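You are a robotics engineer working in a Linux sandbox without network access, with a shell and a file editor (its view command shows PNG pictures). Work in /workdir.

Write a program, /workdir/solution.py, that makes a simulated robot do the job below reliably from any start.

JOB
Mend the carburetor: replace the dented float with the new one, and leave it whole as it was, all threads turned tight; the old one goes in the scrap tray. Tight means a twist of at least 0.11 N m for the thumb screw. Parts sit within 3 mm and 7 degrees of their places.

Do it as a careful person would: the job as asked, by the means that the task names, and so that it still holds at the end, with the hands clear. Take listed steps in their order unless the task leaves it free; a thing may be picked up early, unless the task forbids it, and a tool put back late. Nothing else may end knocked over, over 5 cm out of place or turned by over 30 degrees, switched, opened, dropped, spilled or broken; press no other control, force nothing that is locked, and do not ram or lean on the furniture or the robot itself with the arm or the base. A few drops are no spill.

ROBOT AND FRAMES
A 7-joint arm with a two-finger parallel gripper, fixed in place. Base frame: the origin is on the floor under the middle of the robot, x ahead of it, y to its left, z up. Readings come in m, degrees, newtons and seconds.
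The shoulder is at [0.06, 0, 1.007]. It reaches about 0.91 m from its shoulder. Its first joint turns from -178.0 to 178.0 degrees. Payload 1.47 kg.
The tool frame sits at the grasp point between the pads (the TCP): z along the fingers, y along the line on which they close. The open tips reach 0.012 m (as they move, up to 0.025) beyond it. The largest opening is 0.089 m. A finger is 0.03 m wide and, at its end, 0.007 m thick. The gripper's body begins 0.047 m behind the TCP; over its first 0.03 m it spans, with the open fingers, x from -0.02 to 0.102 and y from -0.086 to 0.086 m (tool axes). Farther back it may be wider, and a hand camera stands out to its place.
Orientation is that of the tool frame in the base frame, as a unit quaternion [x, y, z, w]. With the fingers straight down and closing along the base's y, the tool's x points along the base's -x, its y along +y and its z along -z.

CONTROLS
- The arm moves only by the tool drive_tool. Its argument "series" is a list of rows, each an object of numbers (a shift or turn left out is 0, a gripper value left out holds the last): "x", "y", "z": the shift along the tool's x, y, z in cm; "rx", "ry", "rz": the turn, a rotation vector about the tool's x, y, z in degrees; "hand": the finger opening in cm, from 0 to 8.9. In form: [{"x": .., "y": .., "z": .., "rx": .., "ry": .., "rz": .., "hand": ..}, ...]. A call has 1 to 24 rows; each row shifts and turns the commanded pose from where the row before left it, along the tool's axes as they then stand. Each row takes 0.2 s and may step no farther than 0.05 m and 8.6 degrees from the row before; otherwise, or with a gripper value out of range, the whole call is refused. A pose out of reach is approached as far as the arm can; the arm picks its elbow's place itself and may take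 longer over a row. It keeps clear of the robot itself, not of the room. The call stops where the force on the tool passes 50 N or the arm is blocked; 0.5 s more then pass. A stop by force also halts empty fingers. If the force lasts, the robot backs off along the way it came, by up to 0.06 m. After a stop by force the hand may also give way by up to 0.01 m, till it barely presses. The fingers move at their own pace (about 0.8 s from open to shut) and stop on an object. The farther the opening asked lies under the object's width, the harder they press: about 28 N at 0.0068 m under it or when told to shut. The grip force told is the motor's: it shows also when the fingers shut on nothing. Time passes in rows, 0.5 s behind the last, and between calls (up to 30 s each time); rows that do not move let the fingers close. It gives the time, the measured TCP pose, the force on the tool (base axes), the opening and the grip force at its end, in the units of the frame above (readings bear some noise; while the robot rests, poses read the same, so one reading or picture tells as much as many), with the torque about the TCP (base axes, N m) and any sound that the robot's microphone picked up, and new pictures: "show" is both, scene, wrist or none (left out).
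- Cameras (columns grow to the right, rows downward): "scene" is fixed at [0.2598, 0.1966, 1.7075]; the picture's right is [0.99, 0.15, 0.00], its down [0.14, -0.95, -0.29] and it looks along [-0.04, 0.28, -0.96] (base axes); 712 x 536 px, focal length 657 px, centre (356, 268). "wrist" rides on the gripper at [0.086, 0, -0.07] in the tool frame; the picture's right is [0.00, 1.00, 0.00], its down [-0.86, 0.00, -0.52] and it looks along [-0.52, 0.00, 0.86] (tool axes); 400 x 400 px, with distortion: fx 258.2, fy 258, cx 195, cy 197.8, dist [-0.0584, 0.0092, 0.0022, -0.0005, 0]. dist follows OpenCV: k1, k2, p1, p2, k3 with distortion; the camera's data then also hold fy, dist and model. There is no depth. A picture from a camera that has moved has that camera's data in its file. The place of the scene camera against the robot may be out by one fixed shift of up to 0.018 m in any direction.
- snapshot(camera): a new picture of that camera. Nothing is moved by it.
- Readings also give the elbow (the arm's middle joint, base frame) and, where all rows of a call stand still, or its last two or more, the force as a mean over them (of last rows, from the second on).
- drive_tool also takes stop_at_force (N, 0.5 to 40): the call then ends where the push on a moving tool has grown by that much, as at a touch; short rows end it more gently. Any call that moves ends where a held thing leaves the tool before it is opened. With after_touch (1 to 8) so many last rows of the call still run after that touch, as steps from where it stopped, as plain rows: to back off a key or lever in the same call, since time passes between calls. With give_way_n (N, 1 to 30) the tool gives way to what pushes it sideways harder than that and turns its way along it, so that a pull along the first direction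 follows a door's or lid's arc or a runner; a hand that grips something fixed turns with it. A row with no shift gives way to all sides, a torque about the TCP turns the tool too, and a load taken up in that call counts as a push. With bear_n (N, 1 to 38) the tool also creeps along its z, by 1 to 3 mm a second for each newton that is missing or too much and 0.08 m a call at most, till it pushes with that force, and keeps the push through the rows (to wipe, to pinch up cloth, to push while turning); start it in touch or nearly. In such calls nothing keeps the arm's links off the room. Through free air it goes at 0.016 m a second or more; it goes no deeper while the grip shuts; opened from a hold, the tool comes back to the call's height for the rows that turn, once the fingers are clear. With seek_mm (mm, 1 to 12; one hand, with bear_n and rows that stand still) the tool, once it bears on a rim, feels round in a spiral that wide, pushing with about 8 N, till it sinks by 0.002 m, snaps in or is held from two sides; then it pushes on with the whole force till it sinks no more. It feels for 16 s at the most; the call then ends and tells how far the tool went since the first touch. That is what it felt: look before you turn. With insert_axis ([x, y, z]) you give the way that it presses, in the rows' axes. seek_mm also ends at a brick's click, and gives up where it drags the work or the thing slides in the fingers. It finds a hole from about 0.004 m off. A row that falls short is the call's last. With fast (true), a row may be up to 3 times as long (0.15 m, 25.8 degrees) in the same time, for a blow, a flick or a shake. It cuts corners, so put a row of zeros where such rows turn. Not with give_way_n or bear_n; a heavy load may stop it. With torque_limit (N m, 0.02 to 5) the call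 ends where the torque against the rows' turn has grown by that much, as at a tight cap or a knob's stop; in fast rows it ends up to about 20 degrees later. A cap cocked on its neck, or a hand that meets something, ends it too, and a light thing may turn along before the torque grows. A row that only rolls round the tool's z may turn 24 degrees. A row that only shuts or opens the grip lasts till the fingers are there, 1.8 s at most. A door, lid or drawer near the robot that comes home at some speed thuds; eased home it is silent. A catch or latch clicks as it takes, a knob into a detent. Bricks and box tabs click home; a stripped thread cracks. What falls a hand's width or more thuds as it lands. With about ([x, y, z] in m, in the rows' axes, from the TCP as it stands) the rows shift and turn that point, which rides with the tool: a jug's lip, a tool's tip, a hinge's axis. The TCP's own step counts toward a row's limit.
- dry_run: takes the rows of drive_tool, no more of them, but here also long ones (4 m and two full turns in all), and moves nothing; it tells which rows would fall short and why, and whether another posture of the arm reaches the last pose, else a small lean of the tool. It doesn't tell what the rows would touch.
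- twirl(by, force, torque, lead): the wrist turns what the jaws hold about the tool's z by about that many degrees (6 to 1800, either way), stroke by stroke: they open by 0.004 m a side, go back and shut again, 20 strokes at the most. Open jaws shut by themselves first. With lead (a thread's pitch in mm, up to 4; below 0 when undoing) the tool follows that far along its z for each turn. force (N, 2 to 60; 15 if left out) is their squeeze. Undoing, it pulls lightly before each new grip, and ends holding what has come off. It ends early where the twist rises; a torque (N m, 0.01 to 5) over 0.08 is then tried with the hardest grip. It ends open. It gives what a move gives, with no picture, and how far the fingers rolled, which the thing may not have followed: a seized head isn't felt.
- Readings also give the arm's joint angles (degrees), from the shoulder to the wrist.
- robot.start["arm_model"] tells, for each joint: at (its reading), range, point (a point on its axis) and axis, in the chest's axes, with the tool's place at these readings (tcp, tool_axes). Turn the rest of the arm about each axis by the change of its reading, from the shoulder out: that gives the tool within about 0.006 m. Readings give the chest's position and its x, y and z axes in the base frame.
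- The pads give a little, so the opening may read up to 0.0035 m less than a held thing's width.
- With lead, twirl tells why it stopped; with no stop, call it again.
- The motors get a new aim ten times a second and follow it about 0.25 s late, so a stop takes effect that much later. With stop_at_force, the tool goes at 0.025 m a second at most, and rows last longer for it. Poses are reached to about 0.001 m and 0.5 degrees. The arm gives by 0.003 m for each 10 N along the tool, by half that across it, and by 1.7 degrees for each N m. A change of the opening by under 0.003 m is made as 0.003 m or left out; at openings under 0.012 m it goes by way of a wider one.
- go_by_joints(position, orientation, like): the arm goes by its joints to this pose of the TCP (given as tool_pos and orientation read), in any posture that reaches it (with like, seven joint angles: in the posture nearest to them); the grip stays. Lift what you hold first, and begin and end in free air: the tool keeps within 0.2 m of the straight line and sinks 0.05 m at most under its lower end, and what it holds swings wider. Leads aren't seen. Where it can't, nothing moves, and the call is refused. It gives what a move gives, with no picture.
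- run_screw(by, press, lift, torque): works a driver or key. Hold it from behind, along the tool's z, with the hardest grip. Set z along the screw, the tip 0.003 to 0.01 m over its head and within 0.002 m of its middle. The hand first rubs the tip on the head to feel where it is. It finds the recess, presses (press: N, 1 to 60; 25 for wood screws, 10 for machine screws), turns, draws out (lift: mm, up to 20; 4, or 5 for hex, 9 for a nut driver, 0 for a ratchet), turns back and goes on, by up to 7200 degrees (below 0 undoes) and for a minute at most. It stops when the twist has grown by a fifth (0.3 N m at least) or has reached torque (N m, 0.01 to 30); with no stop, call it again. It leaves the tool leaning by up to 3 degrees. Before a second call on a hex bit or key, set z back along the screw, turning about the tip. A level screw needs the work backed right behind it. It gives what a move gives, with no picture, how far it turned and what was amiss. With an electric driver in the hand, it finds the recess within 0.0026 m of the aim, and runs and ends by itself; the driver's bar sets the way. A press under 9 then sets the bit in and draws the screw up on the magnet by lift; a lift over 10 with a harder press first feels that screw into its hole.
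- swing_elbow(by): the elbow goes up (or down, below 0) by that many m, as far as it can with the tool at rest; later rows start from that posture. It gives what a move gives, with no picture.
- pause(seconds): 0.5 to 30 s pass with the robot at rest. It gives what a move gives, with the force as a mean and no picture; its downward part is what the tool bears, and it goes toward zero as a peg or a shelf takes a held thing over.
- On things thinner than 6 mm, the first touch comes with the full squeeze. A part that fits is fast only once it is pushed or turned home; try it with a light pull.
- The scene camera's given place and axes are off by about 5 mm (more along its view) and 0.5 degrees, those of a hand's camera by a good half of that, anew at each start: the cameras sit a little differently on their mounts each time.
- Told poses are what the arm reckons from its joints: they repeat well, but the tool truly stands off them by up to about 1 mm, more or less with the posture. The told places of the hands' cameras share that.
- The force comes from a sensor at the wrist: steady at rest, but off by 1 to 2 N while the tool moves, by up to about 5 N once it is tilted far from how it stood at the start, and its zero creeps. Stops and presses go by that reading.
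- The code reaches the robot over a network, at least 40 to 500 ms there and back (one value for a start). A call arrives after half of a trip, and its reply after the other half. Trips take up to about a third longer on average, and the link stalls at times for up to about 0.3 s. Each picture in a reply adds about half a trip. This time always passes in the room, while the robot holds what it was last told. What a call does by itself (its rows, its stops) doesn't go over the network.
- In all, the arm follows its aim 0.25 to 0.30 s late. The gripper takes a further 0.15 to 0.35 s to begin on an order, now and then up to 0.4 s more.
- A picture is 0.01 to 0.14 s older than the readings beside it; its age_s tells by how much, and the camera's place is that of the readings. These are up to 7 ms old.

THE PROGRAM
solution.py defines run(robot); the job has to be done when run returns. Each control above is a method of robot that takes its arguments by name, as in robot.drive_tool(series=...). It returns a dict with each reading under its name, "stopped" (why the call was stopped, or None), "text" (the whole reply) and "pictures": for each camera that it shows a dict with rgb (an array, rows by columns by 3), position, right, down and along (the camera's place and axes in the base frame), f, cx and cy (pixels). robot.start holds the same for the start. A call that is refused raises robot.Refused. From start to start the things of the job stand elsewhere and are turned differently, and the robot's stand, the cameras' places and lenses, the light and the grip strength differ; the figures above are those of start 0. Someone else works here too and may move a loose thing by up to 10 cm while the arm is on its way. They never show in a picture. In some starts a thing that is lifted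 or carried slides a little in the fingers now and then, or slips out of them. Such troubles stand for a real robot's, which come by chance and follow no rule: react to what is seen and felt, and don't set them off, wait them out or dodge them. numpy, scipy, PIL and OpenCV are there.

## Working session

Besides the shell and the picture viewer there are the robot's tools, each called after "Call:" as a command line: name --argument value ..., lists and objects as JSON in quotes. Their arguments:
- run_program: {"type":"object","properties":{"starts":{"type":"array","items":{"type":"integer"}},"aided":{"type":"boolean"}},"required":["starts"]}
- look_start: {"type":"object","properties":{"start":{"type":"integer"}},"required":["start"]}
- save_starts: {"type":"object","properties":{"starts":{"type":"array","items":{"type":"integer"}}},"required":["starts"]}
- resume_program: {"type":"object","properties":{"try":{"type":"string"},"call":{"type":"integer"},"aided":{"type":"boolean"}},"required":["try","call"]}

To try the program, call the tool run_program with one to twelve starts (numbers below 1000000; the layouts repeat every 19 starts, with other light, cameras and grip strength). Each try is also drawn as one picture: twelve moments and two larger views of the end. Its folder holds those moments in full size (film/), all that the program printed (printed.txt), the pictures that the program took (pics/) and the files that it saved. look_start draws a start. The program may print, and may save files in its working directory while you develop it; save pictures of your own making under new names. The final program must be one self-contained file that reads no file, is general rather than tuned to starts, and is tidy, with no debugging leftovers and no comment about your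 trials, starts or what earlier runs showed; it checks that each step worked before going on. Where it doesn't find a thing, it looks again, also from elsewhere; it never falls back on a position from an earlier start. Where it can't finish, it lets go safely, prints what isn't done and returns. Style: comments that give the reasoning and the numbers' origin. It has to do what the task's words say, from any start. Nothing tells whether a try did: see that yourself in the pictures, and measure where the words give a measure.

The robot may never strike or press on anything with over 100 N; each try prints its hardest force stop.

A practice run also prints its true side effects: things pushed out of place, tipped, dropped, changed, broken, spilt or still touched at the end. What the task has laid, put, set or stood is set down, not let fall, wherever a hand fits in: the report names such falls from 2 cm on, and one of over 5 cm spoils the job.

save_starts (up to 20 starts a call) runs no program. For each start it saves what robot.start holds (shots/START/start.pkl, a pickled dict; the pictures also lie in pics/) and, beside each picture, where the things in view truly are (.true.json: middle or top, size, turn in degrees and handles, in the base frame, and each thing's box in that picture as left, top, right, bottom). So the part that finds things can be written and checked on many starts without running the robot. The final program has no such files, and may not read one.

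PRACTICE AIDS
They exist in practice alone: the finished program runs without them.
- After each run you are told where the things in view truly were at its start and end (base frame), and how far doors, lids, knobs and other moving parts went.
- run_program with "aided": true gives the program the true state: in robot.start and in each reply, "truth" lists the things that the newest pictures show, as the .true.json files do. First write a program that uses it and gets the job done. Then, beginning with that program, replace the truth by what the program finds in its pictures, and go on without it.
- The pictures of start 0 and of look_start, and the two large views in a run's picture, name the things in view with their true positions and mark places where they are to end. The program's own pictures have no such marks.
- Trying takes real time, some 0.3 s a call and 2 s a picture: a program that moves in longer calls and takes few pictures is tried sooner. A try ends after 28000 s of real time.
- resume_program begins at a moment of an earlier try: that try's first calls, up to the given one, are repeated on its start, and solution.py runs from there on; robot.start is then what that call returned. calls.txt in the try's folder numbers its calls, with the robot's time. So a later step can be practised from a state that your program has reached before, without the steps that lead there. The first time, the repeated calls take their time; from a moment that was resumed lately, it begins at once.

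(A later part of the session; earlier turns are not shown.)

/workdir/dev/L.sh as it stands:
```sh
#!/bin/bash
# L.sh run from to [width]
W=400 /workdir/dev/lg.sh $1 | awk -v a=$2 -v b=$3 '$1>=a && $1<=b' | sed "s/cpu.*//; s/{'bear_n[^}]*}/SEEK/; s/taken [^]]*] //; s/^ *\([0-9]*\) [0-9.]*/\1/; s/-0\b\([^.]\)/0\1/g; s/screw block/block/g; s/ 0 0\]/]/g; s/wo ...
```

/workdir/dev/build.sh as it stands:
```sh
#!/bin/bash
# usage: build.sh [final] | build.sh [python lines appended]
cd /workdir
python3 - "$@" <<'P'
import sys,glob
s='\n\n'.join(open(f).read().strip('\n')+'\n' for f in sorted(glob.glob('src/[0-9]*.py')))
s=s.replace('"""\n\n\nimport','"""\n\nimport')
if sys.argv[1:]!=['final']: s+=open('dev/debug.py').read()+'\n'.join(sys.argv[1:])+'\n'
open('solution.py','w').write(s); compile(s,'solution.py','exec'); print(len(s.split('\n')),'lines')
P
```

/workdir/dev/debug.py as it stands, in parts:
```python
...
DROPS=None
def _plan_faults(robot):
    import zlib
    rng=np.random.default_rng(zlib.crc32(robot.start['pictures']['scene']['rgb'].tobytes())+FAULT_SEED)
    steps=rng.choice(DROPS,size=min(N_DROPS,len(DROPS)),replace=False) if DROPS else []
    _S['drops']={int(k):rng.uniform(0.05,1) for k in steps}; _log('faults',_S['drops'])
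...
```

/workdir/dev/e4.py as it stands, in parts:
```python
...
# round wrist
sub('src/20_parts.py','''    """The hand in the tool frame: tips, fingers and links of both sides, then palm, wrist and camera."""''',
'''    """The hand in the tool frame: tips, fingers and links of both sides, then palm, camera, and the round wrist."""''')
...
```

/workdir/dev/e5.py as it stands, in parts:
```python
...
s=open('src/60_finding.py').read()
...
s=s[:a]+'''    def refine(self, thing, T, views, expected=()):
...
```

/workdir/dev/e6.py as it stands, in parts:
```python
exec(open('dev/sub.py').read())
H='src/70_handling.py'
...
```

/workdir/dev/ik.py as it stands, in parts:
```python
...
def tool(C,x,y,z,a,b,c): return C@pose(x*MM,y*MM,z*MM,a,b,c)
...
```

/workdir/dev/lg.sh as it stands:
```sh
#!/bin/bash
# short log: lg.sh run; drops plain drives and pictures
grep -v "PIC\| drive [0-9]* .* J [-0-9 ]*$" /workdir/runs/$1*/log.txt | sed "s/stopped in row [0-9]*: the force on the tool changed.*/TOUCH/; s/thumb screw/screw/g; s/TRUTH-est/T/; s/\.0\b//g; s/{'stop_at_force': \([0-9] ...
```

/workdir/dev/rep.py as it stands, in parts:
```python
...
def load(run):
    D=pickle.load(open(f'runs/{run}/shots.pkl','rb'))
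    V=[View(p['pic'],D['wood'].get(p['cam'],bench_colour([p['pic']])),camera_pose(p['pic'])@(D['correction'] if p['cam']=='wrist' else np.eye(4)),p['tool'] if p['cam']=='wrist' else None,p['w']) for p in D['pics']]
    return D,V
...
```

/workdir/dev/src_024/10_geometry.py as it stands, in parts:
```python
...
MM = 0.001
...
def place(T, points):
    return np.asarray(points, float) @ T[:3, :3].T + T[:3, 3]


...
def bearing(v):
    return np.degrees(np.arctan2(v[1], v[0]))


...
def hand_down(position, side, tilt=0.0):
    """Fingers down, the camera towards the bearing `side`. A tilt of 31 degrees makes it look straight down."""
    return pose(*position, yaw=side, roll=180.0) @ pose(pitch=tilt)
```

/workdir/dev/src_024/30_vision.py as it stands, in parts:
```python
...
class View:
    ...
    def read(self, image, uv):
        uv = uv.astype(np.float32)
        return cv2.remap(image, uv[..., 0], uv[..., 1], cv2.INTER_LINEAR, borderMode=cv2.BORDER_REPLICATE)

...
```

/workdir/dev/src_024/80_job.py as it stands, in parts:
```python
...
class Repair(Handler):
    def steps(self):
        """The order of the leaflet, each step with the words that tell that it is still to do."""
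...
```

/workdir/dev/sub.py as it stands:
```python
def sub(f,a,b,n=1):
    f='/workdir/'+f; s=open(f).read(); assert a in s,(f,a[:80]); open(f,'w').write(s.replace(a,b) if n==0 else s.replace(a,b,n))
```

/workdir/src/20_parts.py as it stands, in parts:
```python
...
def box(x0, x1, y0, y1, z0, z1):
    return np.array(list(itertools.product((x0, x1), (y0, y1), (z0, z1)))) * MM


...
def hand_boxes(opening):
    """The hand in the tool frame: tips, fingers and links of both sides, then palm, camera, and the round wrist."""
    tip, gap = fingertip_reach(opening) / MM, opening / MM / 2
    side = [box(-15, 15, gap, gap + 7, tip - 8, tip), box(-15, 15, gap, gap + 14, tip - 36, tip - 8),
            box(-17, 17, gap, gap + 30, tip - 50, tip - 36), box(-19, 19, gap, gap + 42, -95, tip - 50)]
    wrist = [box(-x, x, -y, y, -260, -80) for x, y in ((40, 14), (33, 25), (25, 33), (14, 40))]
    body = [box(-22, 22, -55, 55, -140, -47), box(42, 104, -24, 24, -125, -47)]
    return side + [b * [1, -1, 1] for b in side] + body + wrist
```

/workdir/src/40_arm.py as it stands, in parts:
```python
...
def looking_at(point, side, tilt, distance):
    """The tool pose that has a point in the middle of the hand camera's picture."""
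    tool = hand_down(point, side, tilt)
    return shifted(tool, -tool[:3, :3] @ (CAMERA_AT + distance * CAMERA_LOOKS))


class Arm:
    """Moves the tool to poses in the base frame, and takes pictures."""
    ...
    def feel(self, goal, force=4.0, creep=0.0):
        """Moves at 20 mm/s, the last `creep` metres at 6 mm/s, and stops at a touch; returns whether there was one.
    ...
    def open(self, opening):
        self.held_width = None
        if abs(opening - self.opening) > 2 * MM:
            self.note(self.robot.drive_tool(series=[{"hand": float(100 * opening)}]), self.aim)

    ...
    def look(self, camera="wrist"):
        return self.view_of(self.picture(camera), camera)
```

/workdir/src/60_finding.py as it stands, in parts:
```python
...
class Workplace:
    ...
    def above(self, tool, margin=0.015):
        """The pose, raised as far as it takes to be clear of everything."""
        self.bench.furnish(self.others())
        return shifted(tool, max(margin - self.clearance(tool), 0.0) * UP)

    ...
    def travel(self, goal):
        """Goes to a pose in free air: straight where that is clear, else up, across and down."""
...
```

Call:
run_program --starts '[38,39,40,41,42,43,44,45,46,47,48,49]' --aided true

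```text
start 38: the program ran to its end; ended at 1385 s after 421 calls; force stops 0; side effects: none; picture: runs/027_start38/film.png
truly, at the start (base frame, m): new float middle [0.473, 0.334, 0.73], turned 129.0 degrees; air horn middle [0.344, 0.457, 0.854], turned -45.0 degrees; thumb screw middle [0.28, 0.464, 0.843], turned -45.0 degrees; thumb screw middle [0.351, 0.393, 0.843], turned -45.0 degrees; scrap top [0.251, 0.643, 0.724], turned -64.0 degrees; coil lead middle [0.648, 0.189, 0.816]; lead boot middle [0.54, 0.123, 0.729], turned -46.0 degrees; lead boot middle [0.687, 0.136, 0.865], turned -45.0 degrees; lead boot middle [0.562, 0.052, 0.729], turned 45.0 degrees; lead boot middle [0.609, 0.098, 0.729], turned 45.0 degrees
truly, at the end (base frame, m): new float middle [0.473, 0.334, 0.73], turned 129.0 degrees; air horn middle [0.344, 0.457, 0.854], turned -45.0 degrees; thumb screw middle [0.413, 0.417, 0.738], turned -111.0 degrees; thumb screw middle [0.453, 0.183, 0.73], turned -160.0 degrees; scrap top [0.251, 0.643, 0.724], turned -64.0 degrees; screw block middle [0.529, 0.407, 0.729], turned -48.0 degrees; leaflet middle [0.572, 0.662, 0.853], turned -54.0 degrees; scrap tray middle [0.251, 0.643, 0.734], turned -64.0 degrees

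start 39: the program ran to its end; ended at 930 s after 283 calls; force stops 0; side effects: none; picture: runs/027_start39/film.png
truly, at the start (base frame, m): new float middle [0.496, -0.225, 0.73], turned 178.0 degrees; air horn middle [0.466, -0.07, 0.854], turned -90.0 degrees; thumb screw middle [0.426, -0.02, 0.843], turned -90.0 degrees; thumb screw middle [0.426, -0.12, 0.843], turned -90.0 degrees; scrap top [0.563, 0.122, 0.724], turned -90.0 degrees; scrap tray middle [0.563, 0.122, 0.734], turned -90.0 degrees
truly, at the end (base frame, m): new float middle [0.496, -0.225, 0.73], turned 178.0 degrees; air horn middle [0.466, -0.07, 0.854], turned -90.0 degrees; thumb screw middle [0.34, 0.3, 0.73], turned -78.0 degrees; thumb screw middle [0.439, -0.105, 0.851], turned -76.0 degrees; scrap top [0.564, 0.122, 0.724], turned -90.0 degrees; screw block middle [0.558, -0.243, 0.729], turned -89.0 degrees; scrap tray middle [0.564, 0.122, 0.734], turned -90.0 degrees; leaflet middle [0.765, -0.072, 0.853], turned -87.0 degrees; coil lead middle [0.492, -0.474, 0.816]; lead boot middle [0.368, -0.445, 0.729], turned -91.0 degrees

start 40: the program ran to its end; ended at 1411 s after 443 calls; force stops 0; side effects: none; picture: runs/027_start40/film.png
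truly, at the start (base frame, m): new float middle [0.285, 0.305, 0.73], turned 0.0 degrees; air horn middle [0.308, 0.421, 0.854], turned -45.0 degrees; thumb screw middle [0.245, 0.429, 0.843], turned -45.0 degrees; thumb screw middle [0.315, 0.358, 0.843], turned -45.0 degrees; scrap top [0.125, 0.586, 0.724], turned -21.0 degrees; scrap tray middle [0.125, 0.586, 0.734], turned -21.0 degrees
truly, at the end (base frame, m): new float middle [0.285, 0.305, 0.73], turned 0.0 degrees; air horn middle [0.308, 0.421, 0.854], turned -45.0 degrees; thumb screw middle [0.347, 0.383, 0.848], turned -34.0 degrees; thumb screw middle [0.59, 0.141, 0.731], turned -162.0 degrees; scrap top [0.125, 0.586, 0.724], turned -21.0 degrees; screw block middle [0.495, 0.369, 0.729], turned -44.0 degrees; leaflet middle [0.477, 0.687, 0.853], turned -53.0 degrees; coil lead middle [0.615, 0.151, 0.816]; scrap tray middle [0.125, 0.586, 0.734], turned -21.0 degrees

start 41: the program ran to its end; ended at 1469 s after 568 calls; force stops 0; side effects: none; picture: runs/027_start41/film.png
truly, at the start (base frame, m): new float middle [0.521, 0.211, 0.73], turned 131.0 degrees; air horn middle [0.379, 0.351, 0.854], turned -45.0 degrees; thumb screw middle [0.315, 0.358, 0.843], turned -45.0 degrees; thumb screw middle [0.386, 0.287, 0.843], turned -45.0 degrees; scrap top [0.293, 0.523, 0.724], turned -36.0 degrees; coil lead middle [0.683, 0.083, 0.816]; lead boot middle [0.723, 0.03, 0.865], turned -45.0 degrees; lead boot middle [0.575, 0.016, 0.729], turned -46.0 degrees
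truly, at the end (base frame, m): new float middle [0.52, 0.211, 0.73], turned 126.0 degrees; air horn middle [0.379, 0.351, 0.854], turned -45.0 degrees; thumb screw middle [0.557, 0.178, 0.73], turned -106.0 degrees; thumb screw middle [0.491, 0.314, 0.73], turned -152.0 degrees; scrap top [0.293, 0.523, 0.724], turned -36.0 degrees; screw block middle [0.565, 0.294, 0.729], turned -46.0 degrees; coil lead middle [0.683, 0.083, 0.816]; leaflet middle [0.572, 0.596, 0.853], turned -39.0 degrees; lead boot middle [0.575, 0.016, 0.729], turned -46.0 degrees; scrap tray middle [0.293, 0.523, 0.734], turned -36.0 degrees

start 42: the program ran to its end; ended at 1621 s after 657 calls; force stops 0; side effects: cb screw0 on the floor; picture: runs/027_start42/film.png
truly, at the start (base frame, m): new float middle [0.395, -0.26, 0.73], turned 132.0 degrees; air horn middle [0.466, -0.07, 0.854], turned -90.0 degrees; thumb screw middle [0.426, -0.02, 0.843], turned -90.0 degrees; thumb screw middle [0.426, -0.12, 0.843], turned -90.0 degrees; scrap top [0.454, 0.178, 0.724], turned -71.0 degrees; screw block middle [0.56, -0.24, 0.729], turned -90.0 degrees; coil lead middle [0.492, -0.474, 0.816]; leaflet middle [0.743, -0.167, 0.853], turned -96.0 degrees; lead boot middle [0.482, -0.54, 0.865], turned -90.0 degrees; lead boot middle [0.368, -0.445, 0.729], turned -91.0 degrees
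truly, at the end (base frame, m): new float middle [0.395, -0.26, 0.73], turned 132.0 degrees; air horn middle [0.466, -0.07, 0.854], turned -90.0 degrees; thumb screw middle [0.324, -0.008, 0.73], turned -46.0 degrees; scrap top [0.454, 0.178, 0.724], turned -71.0 degrees; scrap tray middle [0.454, 0.178, 0.734], turned -71.0 degrees; screw block middle [0.561, -0.243, 0.729], turned -90.0 degrees; leaflet middle [0.743, -0.167, 0.853], turned -96.0 degrees

start 43: the program ran to its end; ended at 2189 s after 944 calls; force stops 4, the hardest at 81 N; side effects: none; picture: runs/027_start43/film.png
truly, at the start (base frame, m): new float middle [0.489, -0.075, 0.73], turned 178.0 degrees; air horn middle [0.466, 0.08, 0.854], turned -90.0 degrees; thumb screw middle [0.426, 0.13, 0.843], turned -90.0 degrees; thumb screw middle [0.426, 0.03, 0.843], turned -90.0 degrees; scrap top [0.551, 0.251, 0.724], turned -95.0 degrees; scrap tray middle [0.551, 0.251, 0.734], turned -95.0 degrees
truly, at the end (base frame, m): new float middle [0.337, 0.148, 0.73], turned -64.0 degrees; air horn middle [0.466, 0.08, 0.854], turned -90.0 degrees; thumb screw middle [0.424, -0.212, 0.73], turned -145.0 degrees; thumb screw middle [0.444, -0.287, 0.731], turned -62.0 degrees; scrap top [0.551, 0.251, 0.724], turned -96.0 degrees; lead boot middle [0.482, -0.39, 0.865], turned -90.0 degrees; coil lead middle [0.492, -0.324, 0.817]; lead boot middle [0.4, -0.361, 0.729], turned 0.0 degrees; lead boot middle [0.367, -0.416, 0.729], turned 0.0 degrees; lead boot middle [0.334, -0.361, 0.729], turned 0.0 degrees; lead boot middle [0.368, -0.295, 0.729], turned -91.0 degrees; lead boot middle [0.301, -0.416, 0.729], turned 0.0 degrees

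start 44: the program ran to its end; ended at 2011 s after 951 calls; force stops 0; side effects: none; picture: runs/027_start44/film.png
truly, at the start (base frame, m): new float middle [0.384, 0.205, 0.73], turned -34.0 degrees; air horn middle [0.344, 0.386, 0.854], turned -45.0 degrees; thumb screw middle [0.28, 0.393, 0.843], turned -45.0 degrees; thumb screw middle [0.351, 0.322, 0.843], turned -45.0 degrees; scrap top [0.287, 0.611, 0.724], turned -54.0 degrees; leaflet middle [0.611, 0.493, 0.853], turned -34.0 degrees; scrap tray middle [0.287, 0.611, 0.734], turned -54.0 degrees; screw block middle [0.53, 0.332, 0.729], turned -45.0 degrees
truly, at the end (base frame, m): new float middle [0.375, 0.179, 0.73], turned 10.0 degrees; air horn middle [0.343, 0.386, 0.854], turned -45.0 degrees; thumb screw middle [0.548, 0.312, 0.74], turned 59.0 degrees; scrap top [0.287, 0.611, 0.724], turned -54.0 degrees; screw block middle [0.533, 0.329, 0.729], turned -48.0 degrees; leaflet middle [0.611, 0.493, 0.853], turned -34.0 degrees; coil lead middle [0.648, 0.118, 0.816]; lead boot middle [0.687, 0.065, 0.865], turned -45.0 degrees; lead boot middle [0.54, 0.052, 0.729], turned -46.0 degrees; lead boot middle [0.609, 0.028, 0.729], turned 45.0 degrees; lead boot middle [0.562, -0.019, 0.729], turned 45.0 degrees; lead boot middle [0.624, -0.035, 0.729], turned 45.0 degrees; lead boot middle [0.578, -0.081, 0.729], turned 45.0 degrees; scrap tray middle [0.287, 0.611, 0.734], turned -54.0 degrees

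start 45: the program ran to its end; ended at 1059 s after 341 calls; force stops 0; side effects: none; picture: runs/027_start45/film.png
truly, at the start (base frame, m): new float middle [0.513, 0.247, 0.73], turned -120.0 degrees; air horn middle [0.379, 0.351, 0.854], turned -45.0 degrees; thumb screw middle [0.315, 0.358, 0.843], turned -45.0 degrees; thumb screw middle [0.386, 0.287, 0.843], turned -45.0 degrees; scrap top [0.217, 0.471, 0.724], turned -25.0 degrees; screw block middle [0.566, 0.297, 0.729], turned -45.0 degrees; scrap tray middle [0.217, 0.471, 0.734], turned -25.0 degrees; leaflet middle [0.525, 0.645, 0.853], turned -33.0 degrees
truly, at the end (base frame, m): new float middle [0.513, 0.247, 0.73], turned -120.0 degrees; air horn middle [0.379, 0.351, 0.854], turned -45.0 degrees; thumb screw middle [0.314, 0.293, 0.736], turned -139.0 degrees; thumb screw middle [0.394, 0.23, 0.728], turned 106.0 degrees; scrap top [0.217, 0.471, 0.724], turned -25.0 degrees; screw block middle [0.57, 0.297, 0.729], turned -44.0 degrees; scrap tray middle [0.217, 0.471, 0.734], turned -25.0 degrees; coil lead middle [0.683, 0.083, 0.816]; lead boot middle [0.575, 0.016, 0.729], turned -46.0 degrees; leaflet middle [0.525, 0.645, 0.853], turned -33.0 degrees

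start 46: the program ran to its end; ended at 1395 s after 479 calls; force stops 0; side effects: none; picture: runs/027_start46/film.png
truly, at the start (base frame, m): new float middle [0.572, 0.157, 0.73], turned 93.0 degrees; air horn middle [0.616, 0.28, 0.854], turned -90.0 degrees; thumb screw middle [0.576, 0.33, 0.843], turned -90.0 degrees; thumb screw middle [0.576, 0.23, 0.843], turned -90.0 degrees; scrap top [0.487, 0.259, 0.724], turned -7.0 degrees
truly, at the end (base frame, m): new float middle [0.572, 0.157, 0.73], turned 93.0 degrees; air horn middle [0.616, 0.28, 0.854], turned -90.0 degrees; thumb screw middle [0.671, 0.162, 0.73], turned 6.0 degrees; thumb screw middle [0.611, 0.269, 0.861], turned -165.0 degrees; scrap top [0.487, 0.259, 0.724], turned -7.0 degrees; screw block middle [0.711, 0.11, 0.729], turned -90.0 degrees; scrap tray middle [0.487, 0.259, 0.734], turned -7.0 degrees; coil lead middle [0.642, -0.124, 0.816]; leaflet middle [0.917, 0.351, 0.853], turned -92.0 degrees; lead boot middle [0.518, -0.095, 0.729], turned -91.0 degrees; lead boot middle [0.632, -0.19, 0.865], turned -90.0 degrees; lead boot middle [0.55, -0.161, 0.729], turned 0.0 degrees; lead boot middle [0.484, -0.161, 0.729], turned 0.0 degrees; lead boot middle [0.517, -0.216, 0.729], turned 0.0 degrees

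start 47: the program ran to its end; ended at 1721 s after 719 calls; force stops 0; side effects: cb screw1 on the floor; picture: runs/027_start47/film.png
truly, at the start (base frame, m): new float middle [0.429, 0.137, 0.73], turned -133.0 degrees; air horn middle [0.466, 0.03, 0.854], turned -90.0 degrees; thumb screw middle [0.426, 0.08, 0.843], turned -90.0 degrees; thumb screw middle [0.426, -0.02, 0.843], turned -90.0 degrees; scrap top [0.573, 0.219, 0.724], turned -115.0 degrees
truly, at the end (base frame, m): new float middle [0.429, 0.137, 0.73], turned -133.0 degrees; air horn middle [0.466, 0.03, 0.854], turned -90.0 degrees; thumb screw middle [0.384, 0.005, 0.73], turned 56.0 degrees; scrap top [0.573, 0.219, 0.724], turned -115.0 degrees; screw block middle [0.559, -0.138, 0.729], turned -88.0 degrees; coil lead middle [0.492, -0.374, 0.816]; scrap tray middle [0.573, 0.219, 0.734], turned -115.0 degrees; lead boot middle [0.482, -0.44, 0.865], turned -90.0 degrees; leaflet middle [0.789, 0.059, 0.853], turned -86.0 degrees

start 48: the program ran to its end; ended at 2237 s after 850 calls; force stops 0; side effects: none; picture: runs/027_start48/film.png
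truly, at the start (base frame, m): new float middle [0.464, 0.067, 0.73], turned 44.0 degrees; air horn middle [0.466, 0.23, 0.854], turned -90.0 degrees; thumb screw middle [0.426, 0.28, 0.843], turned -90.0 degrees; thumb screw middle [0.426, 0.18, 0.843], turned -90.0 degrees; scrap top [0.506, 0.454, 0.724], turned -95.0 degrees; scrap tray middle [0.506, 0.454, 0.734], turned -95.0 degrees
truly, at the end (base frame, m): new float middle [0.459, 0.051, 0.73], turned 46.0 degrees; air horn middle [0.466, 0.23, 0.854], turned -90.0 degrees; thumb screw middle [0.569, 0.079, 0.74], turned 19.0 degrees; thumb screw middle [0.571, 0.035, 0.74], turned 63.0 degrees; scrap top [0.506, 0.454, 0.724], turned -95.0 degrees; screw block middle [0.57, 0.057, 0.729], turned -86.0 degrees; coil lead middle [0.492, -0.174, 0.816]; lead boot middle [0.482, -0.24, 0.865], turned -90.0 degrees; lead boot middle [0.368, -0.145, 0.729], turned -91.0 degrees; lead boot middle [0.4, -0.211, 0.729], turned 0.0 degrees; leaflet middle [0.745, 0.367, 0.853], turned -83.0 degrees; lead boot middle [0.367, -0.266, 0.729], turned 0.0 degrees

start 49: the program ran to its end; ended at 930 s after 301 calls; force stops 0; side effects: none; picture: runs/027_start49/film.png
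truly, at the start (base frame, m): new float middle [0.052, 0.579, 0.73], turned 100.0 degrees; air horn middle [0.238, 0.563, 0.854], turned -45.0 degrees; thumb screw middle [0.174, 0.57, 0.843], turned -45.0 degrees; thumb screw middle [0.245, 0.499, 0.843], turned -45.0 degrees; scrap top [0.109, 0.679, 0.724], turned -33.0 degrees
truly, at the end (base frame, m): new float middle [0.052, 0.579, 0.73], turned 100.0 degrees; air horn middle [0.238, 0.563, 0.854], turned -45.0 degrees; thumb screw middle [0.372, 0.516, 0.728], turned -110.0 degrees; screw block middle [0.426, 0.512, 0.729], turned -46.0 degrees; leaflet middle [0.415, 0.817, 0.853], turned -40.0 degrees; scrap tray middle [0.109, 0.679, 0.734], turned -33.0 degrees
```

```bash
cd /workdir; for d in runs/027_start*; do grep " EXP " $d/log.txt | sed "s/^ *[0-9]* *[0-9.]* *EXP/${d##*start}/; s/there is no way to take the thumb screw/noway/; s/the thumb screw was not found/lost/; s/\.0\b//g; s/\. / /g" | cut -c1-170; done
```

```text
38 0 low 1 v 0.04 back 1 at [-21 -24  76.] -> [-173.9 -108.2 -103.1 | -168.7 -68.6 -8.9] ok calls 52 n 124
38 1 low 1 v 0.04 back 0 at [97 25 43.] -> [68.7 17.1 -94.7 | 104 -90 -79] FAIL noway calls 62 n 190
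38 2 low 0 v 0.125 back 0 at [146  52  70.] -> [113.6 73.9 -109 | 64.3 0 180] ok calls 89 n 266
38 3 low 0 v 0.125 back 1 at [ -6 -15  91.] -> [68.3 16.8 -95.8 | 104.1 -90 -79.2] FAIL noway calls 51 n 368
39 0 low 0 v 0.125 back 0 at [35  7 92.] -> ? FAIL lost calls 49 n 123
39 1 low 1 v 0.04 back 0 at [ -9 -13  92.] -> [36.9 -23.5 16.7 | 165.6 -57 -46.7] FAIL the hand met something beside the thumb screw calls 93 n 188
40 0 low 1 v 0.04 back 1 at [24  1 92.] -> [35.2 -27 15.3 | 67.3 -90 23.5] FAIL noway calls 41 n 125
40 1 low 1 v 0.125 back 0 at [106  36  66.] -> [140.6 -1.7 -105.2 | 64 -90 116.3] ok calls 90 n 182
40 2 low 1 v 0.125 back 0 at [206 103 -23.] -> [203.9 90.9 -91.3 | 67.3 0 -180] ok calls 101 n 286
40 3 low 1 v 0.125 back 1 at [26  3 92.] -> [48.9 -4.5 13 | 53.9 0 -0] FAIL noway calls 41 n 400
41 0 low 1 v 0.04 back 1 at [141  64   7.] -> [127 -15.8 -105.2 | 87.8 -90 135.6] ok calls 118 n 124
41 1 low 1 v 0.04 back 0 at [148  89 -23.] -> [141.9 81.2 -71 | 54.6 0 -0] ok calls 48 n 256
41 2 low 0 v 0.125 back 1 at [158  58  70.] -> [115.3 50.4 -105.2 | 87.5 -90 75.3] FAIL the hand met something beside the thumb screw calls 109 n 317
41 3 low 0 v 0.125 back 1 at [102  29  70.] -> [114.7 50 -105.2 | 87.7 -90 74.9] FAIL the hand met something beside the thumb screw calls 126 n 440
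42 0 low 1 v 0.04 back 1 at [186  91  -8.] -> [194.7 94.9 -85 | -176.3 0 0] ok calls 29 n 128
42 1 low 1 v 0.125 back 0 at [41 21 93.] -> ? FAIL lost calls 50 n 173
42 2 low 1 v 0.04 back 0 at [92 -1 61.] -> [350.4 5.3 -105.2 | 88.1 -90 178.2] FAIL the thumb screw could not be brought to its place calls 417 n 238
43 0 low 0 v 0.125 back 1 at [152  56  70.] -> [149.9 52.8 -109 | 75.5 0 180] FAIL noway calls 145 n 131
43 1 low 0 v 0.125 back 1 at [83 50 92.] -> [129 -27.6 -105.2 | 98.3 -90 -103.9] ok calls 181 n 291
43 2 low 1 v 0.04 back 1 at [ -6 -10  91.] -> [-308 -36.8 -105.2 | 95.5 -90 127.3] ok calls 229 n 486
43 3 low 0 v 0.125 back 0 at [131  72  70.] -> [316.3 -78.3 -105.2 | 95.9 -90 -56.4] ok calls 100 n 728
43 4 low 0 v 0.125 back 0 at [99 29 74.] -> [363.2 -13.2 -105.2 | 96.7 -90 -157.7] FAIL noway calls 99 n 842
44 0 low 0 v 0.125 back 1 at [155  59  70.] -> [150.4 51.9 -109 | 94.1 0 180] ok calls 117 n 131
44 1 low 0 v 0.125 back 0 at [121  57  74.] -> [177.3 62.9 -109 | 55.2 0 180] ok calls 125 n 261
44 2 low 1 v 0.125 back 0 at [173  83  24.] -> [109.2 31.5 -109 | 24.3 0 180] FAIL the arm cannot get there calls 67 n 399
44 3 low 0 v 0.125 back 0 at [52 30 92.] -> [190.2 -43.4 -103.7 | 172.4 -69 -8] ok calls 92 n 492
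44 4 low 1 v 0.125 back 1 at [169  80  38.] -> [192.3 101.1 -88.2 | 104.8 -90 -101.3] ok calls 165 n 597
44 5 low 1 v 0.125 back 0 at [208 106  54.] -> [224.1 98 -109 | 61.7 0 180] ok calls 166 n 775
45 0 low 1 v 0.04 back 0 at [136  43  -7.] -> [129.4 34.9 -89 | 67.7 0 -0] ok calls 61 n 130
45 1 low 1 v 0.125 back 1 at [ 52 -37  74.] -> [-5.8 -86.7 -109 | 32.3 0 180] FAIL noway calls 41 n 204
45 2 low 1 v 0.125 back 1 at [152  58  38.] -> [125.7 36.7 -105.2 | 85.7 -90 148.3] FAIL noway calls 78 n 260
46 0 low 1 v 0.125 back 0 at [ 7 -8 91.] -> ? FAIL lost calls 52 n 124
46 1 low 1 v 0.04 back 0 at [86  9 66.] -> [108 53.6 -105.2 | 96.4 -90 -91] FAIL the hand met something beside the thumb screw calls 287 n 190
47 0 low 0 v 0.125 back 1 at [ 49 -41  70.] -> [107.6 21.1 -105.2 | 98.6 -90 59.6] ok calls 58 n 123
47 1 low 1 v 0.125 back 0 at [167 106  24.] -> [106.4 65.2 -105.2 | 98.1 -90 -137.1] ok calls 164 n 195
47 2 low 0 v 0.125 back 1 at [96  3 70.] -> [111.7 -68.8 -105.2 | 99 -90 157.9] ok calls 86 n 372
47 3 low 1 v 0.04 back 0 at [76 -4 66.] -> [258.5 259.3 -105.2 | 99.4 -90 -100.7] ok calls 134 n 473
47 4 low 1 v 0.04 back 1 at [ 65 -26  66.] -> ? FAIL lost calls 36 n 620
47 5 low 1 v 0.125 back 1 at [85  8 78.] -> [19.2 -90.6 -105.2 | 99.1 -90 -42.5] FAIL noway calls 44 n 670
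48 0 low 1 v 0.125 back 0 at [167  81  38.] -> [118.3 65.8 -109 | 84.4 0 180] ok calls 125 n 130
48 1 low 1 v 0.04 back 0 at [ 68 -16  66.] -> [33.5 176.4 -105.2 | 87.8 -90 -58.2] ok calls 96 n 269
48 2 low 1 v 0.125 back 0 at [198 100 -23.] -> [221.8 57 -109 | 104.6 0 -180] ok calls 93 n 379
48 3 low 1 v 0.04 back 0 at [110  72  43.] -> [160.7 41.9 -109 | 95 0 -180] ok calls 105 n 486
48 4 low 0 v 0.125 back 0 at [103  50  92.] -> [110 -128.4 -105.2 | 87.4 -90 -101.8] ok calls 109 n 605
48 5 low 1 v 0.125 back 1 at [87 13 61.] -> [170.5 51.2 -103.3 | 29 -67.1 -18.5] ok calls 121 n 727
49 0 low 0 v 0.125 back 0 at [42 12 92.] -> ? FAIL lost calls 50 n 128
49 1 low 0 v 0.125 back 1 at [120  59  70.] -> [125 53.4 -104.8 | 1.3 -46.1 62.5] FAIL the hand met something beside the thumb screw calls 105 n 194
```

```bash
cd /workdir && grep -h "force on\|passed\|blocked\|50 N" runs/027_start43/log.txt | cut -c1-220 | head; echo; for s in "41 317 426" "46 190 300" "49 194 300"; do set -- $s; echo == $s; dev/L.sh 027_start$1 $2 $3 190 | grep "plan\|TOUCH\|!!\|recognise" | head -12; done
```

```text
  65  279.0       drive 21 {'stop_at_force': 3} [192.9 93.7 -69.0 | 75.0 -0.1 179.9] F [-0.6, -0.3, 1.1] w 0.0192 J -7 26 -6 119 4 35 -1 stopped in row 21: the force on the tool changed by as much as was asked; the comma
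 103  492.9       drive 21 {'stop_at_force': 3} [148.4 94.4 -55.6 | 90.1 0.0 179.9] F [0.0, -0.4, 0.5] w 0.02 J -1 23 -7 120 4 36 -11 stopped in row 11: the force on the tool changed by as much as was asked; the commande
 104  494.3       drive 14 {'stop_at_force': 6} [148.4 94.6 -55.6 | 90.1 0.0 179.9] F [-0.3, -0.5, 0.6] w 0.02 J -1 23 -7 120 4 36 -11 stopped in row 4: the force on the tool changed by as much as was asked; the commande
 182  662.9       drive 9 {'stop_at_force': 3} [-67.9 -128.8 -88.2 | -154.6 -0.1 -179.7] F [0.1, -0.4, 0.3] w 0.0407 J 25 2 3 160 0 18 -88 stopped in row 7: the force on the tool changed by as much as was asked; the comm
 326  995.1       drive 7 {'stop_at_force': 3} [173.2 -75.8 -87.6 | 164.8 -0.1 -179.9] F [-0.1, -0.3, 1.7] w 0.0196 J 4 6 -18 155 6 19 -95 stopped in row 7: the force on the tool changed by as much as was asked; the comm
 389 1118.3       drive 9 {'stop_at_force': 3} [-177.3 -70.6 -83.0 | 81.0 -45.0 179.9] F [0.2, -2.5, 0.7] w 0.0196 J -2 26 53 146 -106 57 148 stopped in row 8: the force on the tool changed by as much as was asked; the c
 424 1182.3       drive 9 {'stop_at_force': 3} [169.7 -74.2 -87.5 | -15.5 -0.1 -179.8] F [0.4, -0.3, 0.4] w 0.0196 J -3 6 -11 155 4 19 88 stopped in row 8: the force on the tool changed by as much as was asked; the comma
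 460 1255.1       drive 21 {'stop_at_force': 3} [136.6 107.0 -59.2 | 135.2 30.1 179.9] F [0.1, 0.4, -0.4] w 0.0196 J 0 40 3 93 -23 72 -31 stopped in row 10: the force on the tool changed by as much as was asked; the comm
 461 1258.3       drive 13 {'stop_at_force': 6} [136.2 107.8 -68.6 | 135.2 30.1 179.8] F [-0.1, 0.6, 0.8] w 0.0196 J 0 41 3 92 -23 71 -30 stopped in row 13: the force on the tool changed by as much as was asked; the comm
 520 1354.3     drive 13 {'stop_at_force': 5} [-299.2 -28.6 -80.3 | -137.1 -59.7 -180.0] F [0.7, 0.1, 1.5] w 0.0329 J 24 48 1 96 57 75 -144 stopped in row 13: the force on the tool changed by as much as was asked; the co

== 41 317 426
329 = recognise screw [115.3 50.4 -105.2 | 87.5 -90 75.3] 0.98 
338 = recognise block [172.2 91.1 -115 | 179.5] 1.00 
339 = plan screw Seat grip [22.1 0 8 | 0 -90 0] cost 37.5+84+20 tool [121.2 42.5 -83.8 | -17.2 0 -165] to [-71.9 -130.9 -83.1 | 149.3 0 -180] open 0.028 -> Layover 
344 drive 15 f5 [120.9 42.8 -68.8 | -17.1 0 -165.1] F [0.2, -0.5, -0.1] w 0.03 J 45 24 -10 130 8 12 92 TOUCH
344 !! pick screw Trouble the hand met something beside the screw
356 = recognise screw [115.4 50.3 -105.2 | 87.5 -90 75.3] 0.98 
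365 = recognise block [172.3 91 -115 | 179.4] 0.99 
366 = plan screw Seat grip [22.1 0 8 | 0 -90 0] cost 37.5+84+20 tool [121.3 42.5 -83.8 | -17.2 0 -165] to [-71.9 -130.9 -83.1 | 149.3 0 -180] open 0.028 -> Layover 
371 drive 15 f5 [120.5 42.8 -68.7 | -17.1 0 -165] F [0.2, -1, 1] w 0.03 J 48 24 -12 130 11 12 89 TOUCH
371 !! pick screw Trouble the hand met something beside the screw
383 = recognise screw [115.2 50.3 -105.2 | 87.1 -90 75.6] 0.94 
392 = recognise block [172.3 91.1 -115 | 179.4] 1.00 
== 46 190 300
204 = recognise screw [108 53.6 -105.2 | 96.4 -90 -91] 0.95 
239 = recognise screw [-3 -228.4 55.2 | 96.5 0 180] 0.21 
246 !! locate screw Lost the screw was not found
259 = recognise block [170.3 94.9 -115 | 179.5] 1.00 
260 = plan screw Seat grip [17.1 0 -4 | 180 90 0] cost 10+5+2 tool [112 53.9 -88.1 | 5.4 0 180] to [-174.8 -51 -88.1 | 87 0 180] open 0.032 -> Layover 
265 drive 13 f5 [112.2 54.7 -76.3 | 5.2 -0.1 -179.9] F [-0.2, -0.2, 0.5] w 0.0301 J 45 56 -42 82 41 58 78 TOUCH
265 !! pick screw Trouble the hand met something beside the screw
279 = recognise screw [107.9 53.5 -105.2 | 100.1 -90 -94.4] 0.97 
288 = recognise block [170.3 94.8 -115 | 179.5] 1.00 
== 49 194 300
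205 = recognise screw [125 53.4 -104.8 | 1.3 -46.1 62.5] 0.98 
238 = recognise screw [-71 -373.7 -105.2 | 100.8 -90 111.6] 0.17 
257 !! locate screw Lost the screw was not found
267 = recognise block [169.7 96.6 -115 | 179.6] 0.99 
268 = plan screw Seat screw grip [4 0 17.1 | 0 0 180] cost 10+5+0 tool [111.4 50.9 -87.9 | 15.2 0.1 -180] to [159 -31.1 -71.9 | 105.2 0 -179.9] open 0.032 -> Layover 
272 !! pick screw Trouble the screw is not where it was
273 = plan screw Seat screw grip [4 0 17.1 | 0 0 180] cost 10+5+0 tool [111.4 50.9 -87.9 | 15.2 0.1 -180] to [159 -31.1 -71.9 | 105.2 0 -179.9] open 0.032 -> Layover 
277 drive 13 f5 [111.6 50.9 -76.9 | 15.1 0.3 -179.9] F [0.1, -0.8, 2.1] w 0.0328 J 65 40 -5 96 5 44 87 TOUCH
277 !! pick screw Trouble the hand met something beside the screw
279 = plan screw Seat screw grip [4 0 17.1 | 0 0 180] cost 10+5+0 tool [111.4 50.9 -87.9 | 15.2 0.1 -180] to [159 -31.1 -71.9 | 105.2 0 -179.9] open 0.032 -> Layover 
284 drive 13 f5 [111.1 50.8 -76.9 | 15.1 0.4 -179.9] F [0.3, -0.1, 1.6] w 0.0328 J 65 40 -5 96 5 44 87 TOUCH
284 !! pick screw Trouble the hand met something beside the screw
```

```bash
cd /workdir && grep -n "met something" runs/027_start43/log.txt | cut -c1-150; grep "the arm met" -B3 runs/027_start43/log.txt | cut -c1-260 | head -24; ls runs/027_start43/film | head -3
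```

```text
658: 520 1354.3   !! pick thumb screw Trouble the hand met something beside the thumb screw
00_0s.png
01_18s.png
02_62s.png
```

```bash
cd /workdir && grep -o "stopped in row [0-9]*: .*\|stopped.*" runs/027_start43/log.txt | grep -v "as much as" | cut -c1-200 | sort | uniq -c; head -5 runs/027_start43/calls.txt; grep -i "N\b" runs/027_start43/calls.txt | head; dev/L.sh 027_start43 476 640 170 | grep -v "search\|confirm\|refine" | head -50
```

```text
      1 stopped in row 2: it sank and bears again, or is held from two sides; the commanded pose i {'the tool went since the first touch': [-0.0005, -0.0001, -0.0082]}
      1 stopped in row 2: it sank and bears again, or is held from two sides; the commanded pose i {'the tool went since the first touch': [-0.0019, 0.0001, -0.0116]}
      1 stopped in row 2: it sank and bears again, or is held from two sides; the commanded pose i {'the tool went since the first touch': [0.001, -0.0006, -0.0118]}
      1 stopped in row 2: the held thing left the tool; the commanded pose is now the measured one {'heard': 'thud'}
      1 stopped in row 4: the held thing left the tool; the commanded pose is now the measured one {'heard': 'thud', 'stopped in row 4': 'the held thing left the tool; the commanded pose is now the measured o
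1 0.9 s drive_tool
2 4.4 s go_by_joints
3 5.1 s drive_tool
4 5.9 s drive_tool
5 6.8 s drive_tool
30 47.4 s dry_run
33 52.5 s dry_run
36 56.4 s dry_run
39 63.7 s dry_run
41 65.6 s dry_run
59 264.8 s dry_run
68 282.1 s dry_run
71 285.1 s dry_run
74 288.6 s dry_run
77 292.3 s dry_run
488 pause 0 {'seconds': 5} [-25.3 -23.4 91.4 | 105.1 0.2 -179.9] F [0.3, -0.3, 0.6] w 0.03 J 2 -11 13 136 3 55 -2 
488 > locate screw
503 go_by 0 [-275.6 -89.2 18 | -142.3 -12.6 145.5] F [0.6, -1.3, 1.1] w 0.03 J -8 6 50 154 -14 -14 -68 
508 = recognise screw [-308 -36.8 -105.2 | 95.5 -90 127.3] 1.00 
508 > bring screw Seat
510 go_by 0 [-283.1 16 109.6 | 61.9 -5 179.9] F [0.1, -0.6, 0.4] w 0.03 J 42 16 1 100 -6 62 73 
512 = plan screw Seat grip [18 0 12.2 | 0 30 180] cost 52.5+64+31 tool [-299 -28.5 -87.2 | -137.2 -60 -180] to [152.7 111.9 -65.8 | 74.8 30 180] open 0.032 -> Seat 
512 > pick screw
520 drive 13 f5 [-299.2 -28.6 -80.3 | -137.1 -59.7 -180] F [0.7, 0.1, 1.5] w 0.0329 J 24 48 1 96 57 75 -144 TOUCH
520 !! pick screw Trouble the hand met something beside the screw
521 > locate screw
535 = recognise screw [-308 -36.9 -105.2 | 97.2 -90 125.4] 0.97 
537 go_by 0 [-261.7 -73.7 17.8 | 56.6 -12.4 -145.5] F [0.5, -1.6, 1.2] w 0.0329 J 90 6 -37 154 22 -14 60 
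539 = plan screw Seat grip [18 0 12.2 | 0 30 180] cost 52.5+64+31 tool [-299.1 -28.7 -87.2 | -137.4 -60 -180] to [152.7 111.9 -65.8 | 74.8 30 180] open 0.032 -> Seat 
539 > pick screw
541 go_by 0 [-262.2 -73.1 18.2 | 56.6 -12.9 -145.5] F [0.3, -1.4, 1] w 0.0329 J 91 6 -38 154 24 -15 59 
548 drive 13 f5 [-297.6 -30.2 -66.9 | -137.8 -60 179.8] F [0.6, 0.4, 1.4] w 0.0329 J 25 94 -10 21 -115 -94 58 {'out of reach, approached as far as the arm can': 'row 9 (r
548 !! pick screw OutOfReach the arm fell short
551 go_by 0 [-392.8 5.6 48.4 | 169 -76.9 -165.4] F [-0.4, -7.8, 4.5] w 0.0326 J 8 59 22 92 -92 -54 34 the force on the tool passed its limit at 81 N (the readings are fro
553 dry (row 2: joint 6 at its end (1 is at the shoulder); short by 0.025 m and 0 degrees; another posture of the arm reaches 
554 dry (row 2: joint 6 at its end (1 is at the shoulder); short by 0.025 m and 0 degrees; another posture of the arm reaches the la
555 dry (row 3: joint 6, 7 at its end (1 is at the shoulder); short by 0.006 m and 10 degrees; another posture of 
556 dry (row 3: joint 6, 7 at its end (1 is at the shoulder); short by 0.006 m and 10 degrees; another posture of the arm reac
557 = plan screw Seat grip [21.4 0 3.1 | 0 60 180] cost 26.3+34+35 tool [-305.9 -35 -83.8 | -137.4 -30 -180] to [173 -75.8 -83.8 | 164.8 -30 -180] open 0.032 -> Layover 
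557 > pick screw
560 go_by 0 [-400.1 -18.4 54.4 | -90.2 -62.3 106.6] F [-2.6, -9.3, 3.4] w 0.0333 J 15 66 18 79 -98 -67 11 the force on the tool passed its limit at 76 N (the readings are
571 > put Layover
572 REFUSED go_by_joints it found no way there; nothing moved
575 drive 2 [-306.4 -34.5 62.4 | -137.5 -29.8 -179.9] F [0.7, -0.3, 1.2] w 0 J 39 55 -16 56 -138 -82 66 the held thing left the tool; 
575 !! put Layover Trouble it slipped out of the fingers
576 > locate screw
578 go_by 0 [-402 -13.9 191.4 | -105.3 -18.8 132.6] F [-0.8, -7.5, 1.8] w 0.0307 J 43 35 -16 74 -116 -60 26 the force on the tool passed its limit at 66 N (the readings a
584 go_by 0 [-393.3 -109.8 115.3 | 167.5 -45.9 170.9] F [0.9, -4.2, 3] w 0.0241 J 65 8 -23 125 -95 -18 73 the force on the tool passed its limit at 60 N (the readings are
587 go_by 0 [-297.2 -54 96 | 137.4 -24.3 177.8] F [0.4, -1.2, 1.5] w 0.0233 J 55 -2 -8 135 -6 23 5 
597 = recognise screw [-309.5 -35.1 -105.2 | 96.5 -90 127.5] 0.99 
599 go_by 0 [-263.3 -71.8 16.2 | 56.8 -12.6 -145.7] F [0.6, -1.6, 1.4] w 0.0229 J 87 6 -34 153 22 -14 60 
601 = plan screw Seat grip [21.4 0 3.1 | 0 60 180] cost 26.3+34+35 tool [-307.2 -32.9 -83.8 | -136 -30 -180] to [173 -75.8 -83.8 | 164.8 -30 -180] open 0.032 -> Layover 
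601 > pick screw
604 go_by 0 [-262.8 -71.4 17.8 | 56.6 -12.7 -145.1] F [0.6, -1.5, 1.1] w 0.0318 J 86 6 -34 154 21 -15 61 
616 > put Layover
621 = regard [-11.5 0 27.3 | 0 60 180] (0.93 [-3.2 0.2 5.5] 0) (0.93 [-3.6 0.3 6.2] 2.9) T [-0.5 -0.3 7.1] yaw -105 tilt 90 
623 = regard [-11.2 0 26.7 | 0 60 180] (0.91 [-2.9 0.5 4.9] 0) (0.91 [-3.1 0.5 5.3] 2.2) T [-0.4 0.2 6.2] yaw -105 tilt 90 
625 = lower Layover True gap -4 target [170 -75 -105.2 | 96.9 -90 67.8] 
627 > locate screw
636 = recognise screw [170.7 -73.8 -105.2 | 96 -90 69.9] 0.98 
638 go_by 0 [172.9 -73.3 8.1 | 1.2 -4.9 -179.8] F [0.1, -0.4, 0.7] w 0.0326 J -14 -12 0 153 -8 38 81 
640 = plan screw Seat grip [17.1 0 0 | 0 -90 0] cost 0+29+29 tool [170.7 -73.8 -88.1 | -14.2 0 180] to [170 -75 -88.1 | -15.2 0 180] open 0.032 -> Layover 
640 > pick screw
```

```bash
cd /workdir && python3 -c "
import pickle;s=pickle.load(open('runs/026_start68/state3.pkl','rb'));print(s['n'])"; cat > dev/exp_hand.py <<'E'
def _exp(robot):
    w=Repair(Arm(robot)); arm=w.arm; w.steps(); C=w.bench.frame
    arm.open(0.03)
    for psi in (0,25,50,75,90):
        for d in (38,44,50,56,62,70,80):
            def T(z): return C@hand_down(np.array([60+d,-30,z])*MM,psi)
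            if d==38: w.travel(T(60))
            arm.feel(T(-10),force=5)
            t=arm.feel(T(-86),force=3)
            z=place(w.bench.local,arm.tool[:3,3])[2]*1000
            print(psi,d,'touch %.0f behind'%(6.3-z) if t else 'free',arm.reply['ft_torque'],arm.force)
            arm.feel(T(-10),force=15)
            if not t: break
        arm.feel(T(60),force=15)
_run0=_exp
E
dev/build.sh "RESUME='/workdir/runs/026_start68/state3.pkl'" "$(cat dev/exp_hand.py)"
```

```text
113
2181 lines
```

Call:
resume_program --try "026_start68" --call 113 --aided true

```text
start 68: the program crashed; ended at 562 s after 0 calls; force stops 0; side effects: none; picture: runs/028_start68/film.png
truly, at the start (base frame, m): new float middle [0.052, 0.579, 0.73], turned 100.0 degrees; air horn middle [0.238, 0.563, 0.854], turned -45.0 degrees; thumb screw middle [0.174, 0.57, 0.843], turned -45.0 degrees; thumb screw middle [0.245, 0.499, 0.843], turned -45.0 degrees; scrap top [0.109, 0.679, 0.724], turned -33.0 degrees; lead boot middle [0.433, 0.229, 0.729], turned -46.0 degrees; coil lead middle [0.542, 0.295, 0.816]; lead boot middle [0.581, 0.242, 0.865], turned -45.0 degrees; lead boot middle [0.456, 0.158, 0.729], turned 45.0 degrees; lead boot middle [0.503, 0.204, 0.729], turned 45.0 degrees; screw block middle [0.424, 0.509, 0.729], turned -45.0 degrees; lead boot middle [0.472, 0.095, 0.729], turned 45.0 degrees
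truly, at the end (base frame, m): new float middle [0.052, 0.579, 0.73], turned 100.0 degrees; air horn middle [0.238, 0.563, 0.854], turned -45.0 degrees; thumb screw middle [0.414, 0.523, 0.74], turned -150.0 degrees; thumb screw middle [0.443, 0.493, 0.74], turned -139.0 degrees; scrap top [0.109, 0.679, 0.724], turned -33.0 degrees; screw block middle [0.428, 0.508, 0.729], turned -46.0 degrees; coil lead middle [0.542, 0.295, 0.816]; leaflet middle [0.415, 0.817, 0.853], turned -40.0 degrees; scrap tray middle [0.109, 0.679, 0.734], turned -33.0 degrees
Traceback (most recent call last):
  File "solution.py", line 2139, in run
    _plan_faults(robot)
    ~~~~~~~~~~~~^^^^^^^
  File "solution.py", line 2147, in _plan_faults
    rng=np.random.default_rng(zlib.crc32(robot.start['pictures']['scene']['rgb'].tobytes())+FAULT_SEED)
                                         ~~~~~~~~~~~~~~~~~~~~~~~^^^^^^^^^
KeyError: 'scene'
```

```bash
cd /workdir && python3 - <<'E'
exec(open('dev/sub.py').read())
sub('dev/debug.py',"    _plan_faults(robot)\n","    if DROPS: _plan_faults(robot)\n")
E
dev/build.sh "RESUME='/workdir/runs/026_start68/state3.pkl'" "$(cat dev/exp_hand.py)"
```

```text
2181 lines
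```

Call:
resume_program --try "026_start68" --call 113 --aided true

```text
start 68: the program ran to its end; ended at 802 s after 90 calls; force stops 0; side effects: none; picture: runs/029_start68/film.png
truly, at the start (base frame, m): new float middle [0.052, 0.579, 0.73], turned 100.0 degrees; air horn middle [0.238, 0.563, 0.854], turned -45.0 degrees; thumb screw middle [0.174, 0.57, 0.843], turned -45.0 degrees; thumb screw middle [0.245, 0.499, 0.843], turned -45.0 degrees; scrap top [0.109, 0.679, 0.724], turned -33.0 degrees; lead boot middle [0.433, 0.229, 0.729], turned -46.0 degrees; coil lead middle [0.542, 0.295, 0.816]; lead boot middle [0.581, 0.242, 0.865], turned -45.0 degrees; lead boot middle [0.456, 0.158, 0.729], turned 45.0 degrees; lead boot middle [0.503, 0.204, 0.729], turned 45.0 degrees; screw block middle [0.424, 0.509, 0.729], turned -45.0 degrees; lead boot middle [0.472, 0.095, 0.729], turned 45.0 degrees
truly, at the end (base frame, m): new float middle [0.052, 0.579, 0.73], turned 100.0 degrees; air horn middle [0.237, 0.563, 0.854], turned -45.0 degrees; thumb screw middle [0.414, 0.523, 0.74], turned -150.0 degrees; thumb screw middle [0.443, 0.493, 0.74], turned -139.0 degrees; scrap top [0.109, 0.679, 0.724], turned -33.0 degrees; screw block middle [0.428, 0.508, 0.729], turned -46.0 degrees; coil lead middle [0.542, 0.295, 0.816]; lead boot middle [0.433, 0.229, 0.729], turned -46.0 degrees; scrap tray middle [0.109, 0.679, 0.734], turned -33.0 degrees; leaflet middle [0.415, 0.817, 0.853], turned -40.0 degrees
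0 38 touch 83 behind [-0.13, -0.05, 0.01] [-0.4  1.   0.5]
0 44 touch 83 behind [-0.06, -0.01, 0.03] [-0.4  0.5  1.3]
0 50 touch 83 behind [-0.15, -0.01, 0.01] [-0.2  1.1  0.9]
0 56 free [-0.16, -0.02, 0.01] [-0.3  1.1  0.5]
25 38 touch 83 behind [-0.14, -0.02, 0.02] [-0.3  0.9  0.9]
25 44 touch 83 behind [-0.17, 0.0, 0.02] [-0.1  1.1  1. ]
25 50 touch 83 behind [-0.18, 0.03, 0.01] [0.2 1.4 0.8]
25 56 touch 83 behind [-0.07, 0.03, 0.06] [0.4 0.1 0.5]
25 62 free [-0.19, -0.04, 0.01] [-0.3  1.3  0.7]
50 38 touch 31 behind [-0.18, -0.05, -0.01] [0.2 0.7 0.5]
50 44 touch 36 behind [-0.16, 0.0, 0.01] [0.  1.1 0.5]
50 50 touch 41 behind [-0.18, -0.03, -0.01] [-0.1  1.2  1.3]
50 56 free [-0.18, -0.03, 0.01] [-0.2  1.3  0.4]
75 38 touch 25 behind [-0.17, -0.04, 0.02] [0.2 0.8 0.4]
75 44 touch 31 behind [-0.14, -0.02, 0.02] [-0.1  0.7  0.6]
75 50 touch 35 behind [-0.14, 0.04, 0.04] [0.  0.7 1.2]
75 56 touch 40 behind [-0.06, 0.06, 0.03] [0.1 0.2 1.4]
75 62 touch 43 behind [-0.17, -0.05, 0.01] [-0.3  1.2  0.1]
75 70 free [-0.19, 0.0, 0.01] [0.  1.4 0.5]
90 38 touch 25 behind [-0.2, -0.06, 0.01] [-0.1  1.1  0.5]
90 44 touch 31 behind [-0.16, -0.03, 0.01] [-0.1  1.2  0.7]
90 50 touch 35 behind [-0.2, -0.01, 0.02] [-0.2  1.3  1.2]
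90 56 touch 39 behind [-0.12, -0.03, 0.03] [-0.4  0.6  0.8]
90 62 touch 42 behind [-0.15, -0.01, 0.03] [-0.3  1.   0.9]
90 70 free [-0.12, 0.0, 0.01] [0.  0.9 0.1]
```

```bash
cd /workdir && cat > dev/exp_side.py <<'E'
def _exp(robot):
    w=Repair(Arm(robot)); arm=w.arm; w.steps(); C=w.bench.frame
    arm.open(0.088); yaw=bearing(C[:3,0])
    for side,tilt,dist in [(90,85,.22),(130,85,.22),(180,80,.23),(50,85,.22),(0,80,.23),(-30,75,.25),(210,75,.25),(90,60,.25)]:
        p=place(C,(0,0,-.07))
        try:
            T=looking_at(p,yaw+side,tilt,dist)
            w.travel(w.above(T)); arm.look()
        except Trouble as e: print(side,e)
    w.travel(w.above(arm.aim,.1))
_run0=_exp
E
python3 - <<'E'
exec(open('dev/sub.py').read())
sub('src/20_parts.py','''    """The hand in the tool frame: tips, fingers and links of both sides, then palm, camera, and the round wrist."""''','''    """The hand in the tool frame: tips, fingers and links of both sides; palm, camera, a lug, and the round wrist."""''')
sub('src/20_parts.py','''    body = [box(-22, 22, -55, 55, -140, -47), box(42, 104, -24, 24, -125, -47)]''','''    body = [box(-22, 22, -55, 55, -140, -47), box(42, 104, -24, 24, -125, -47), box(-50, -22, -24, 24, -140, -86)]''')
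E
dev/build.sh "RESUME='/workdir/runs/026_start68/state3.pkl'" "$(cat dev/exp_side.py)"
```

```text
2177 lines
```

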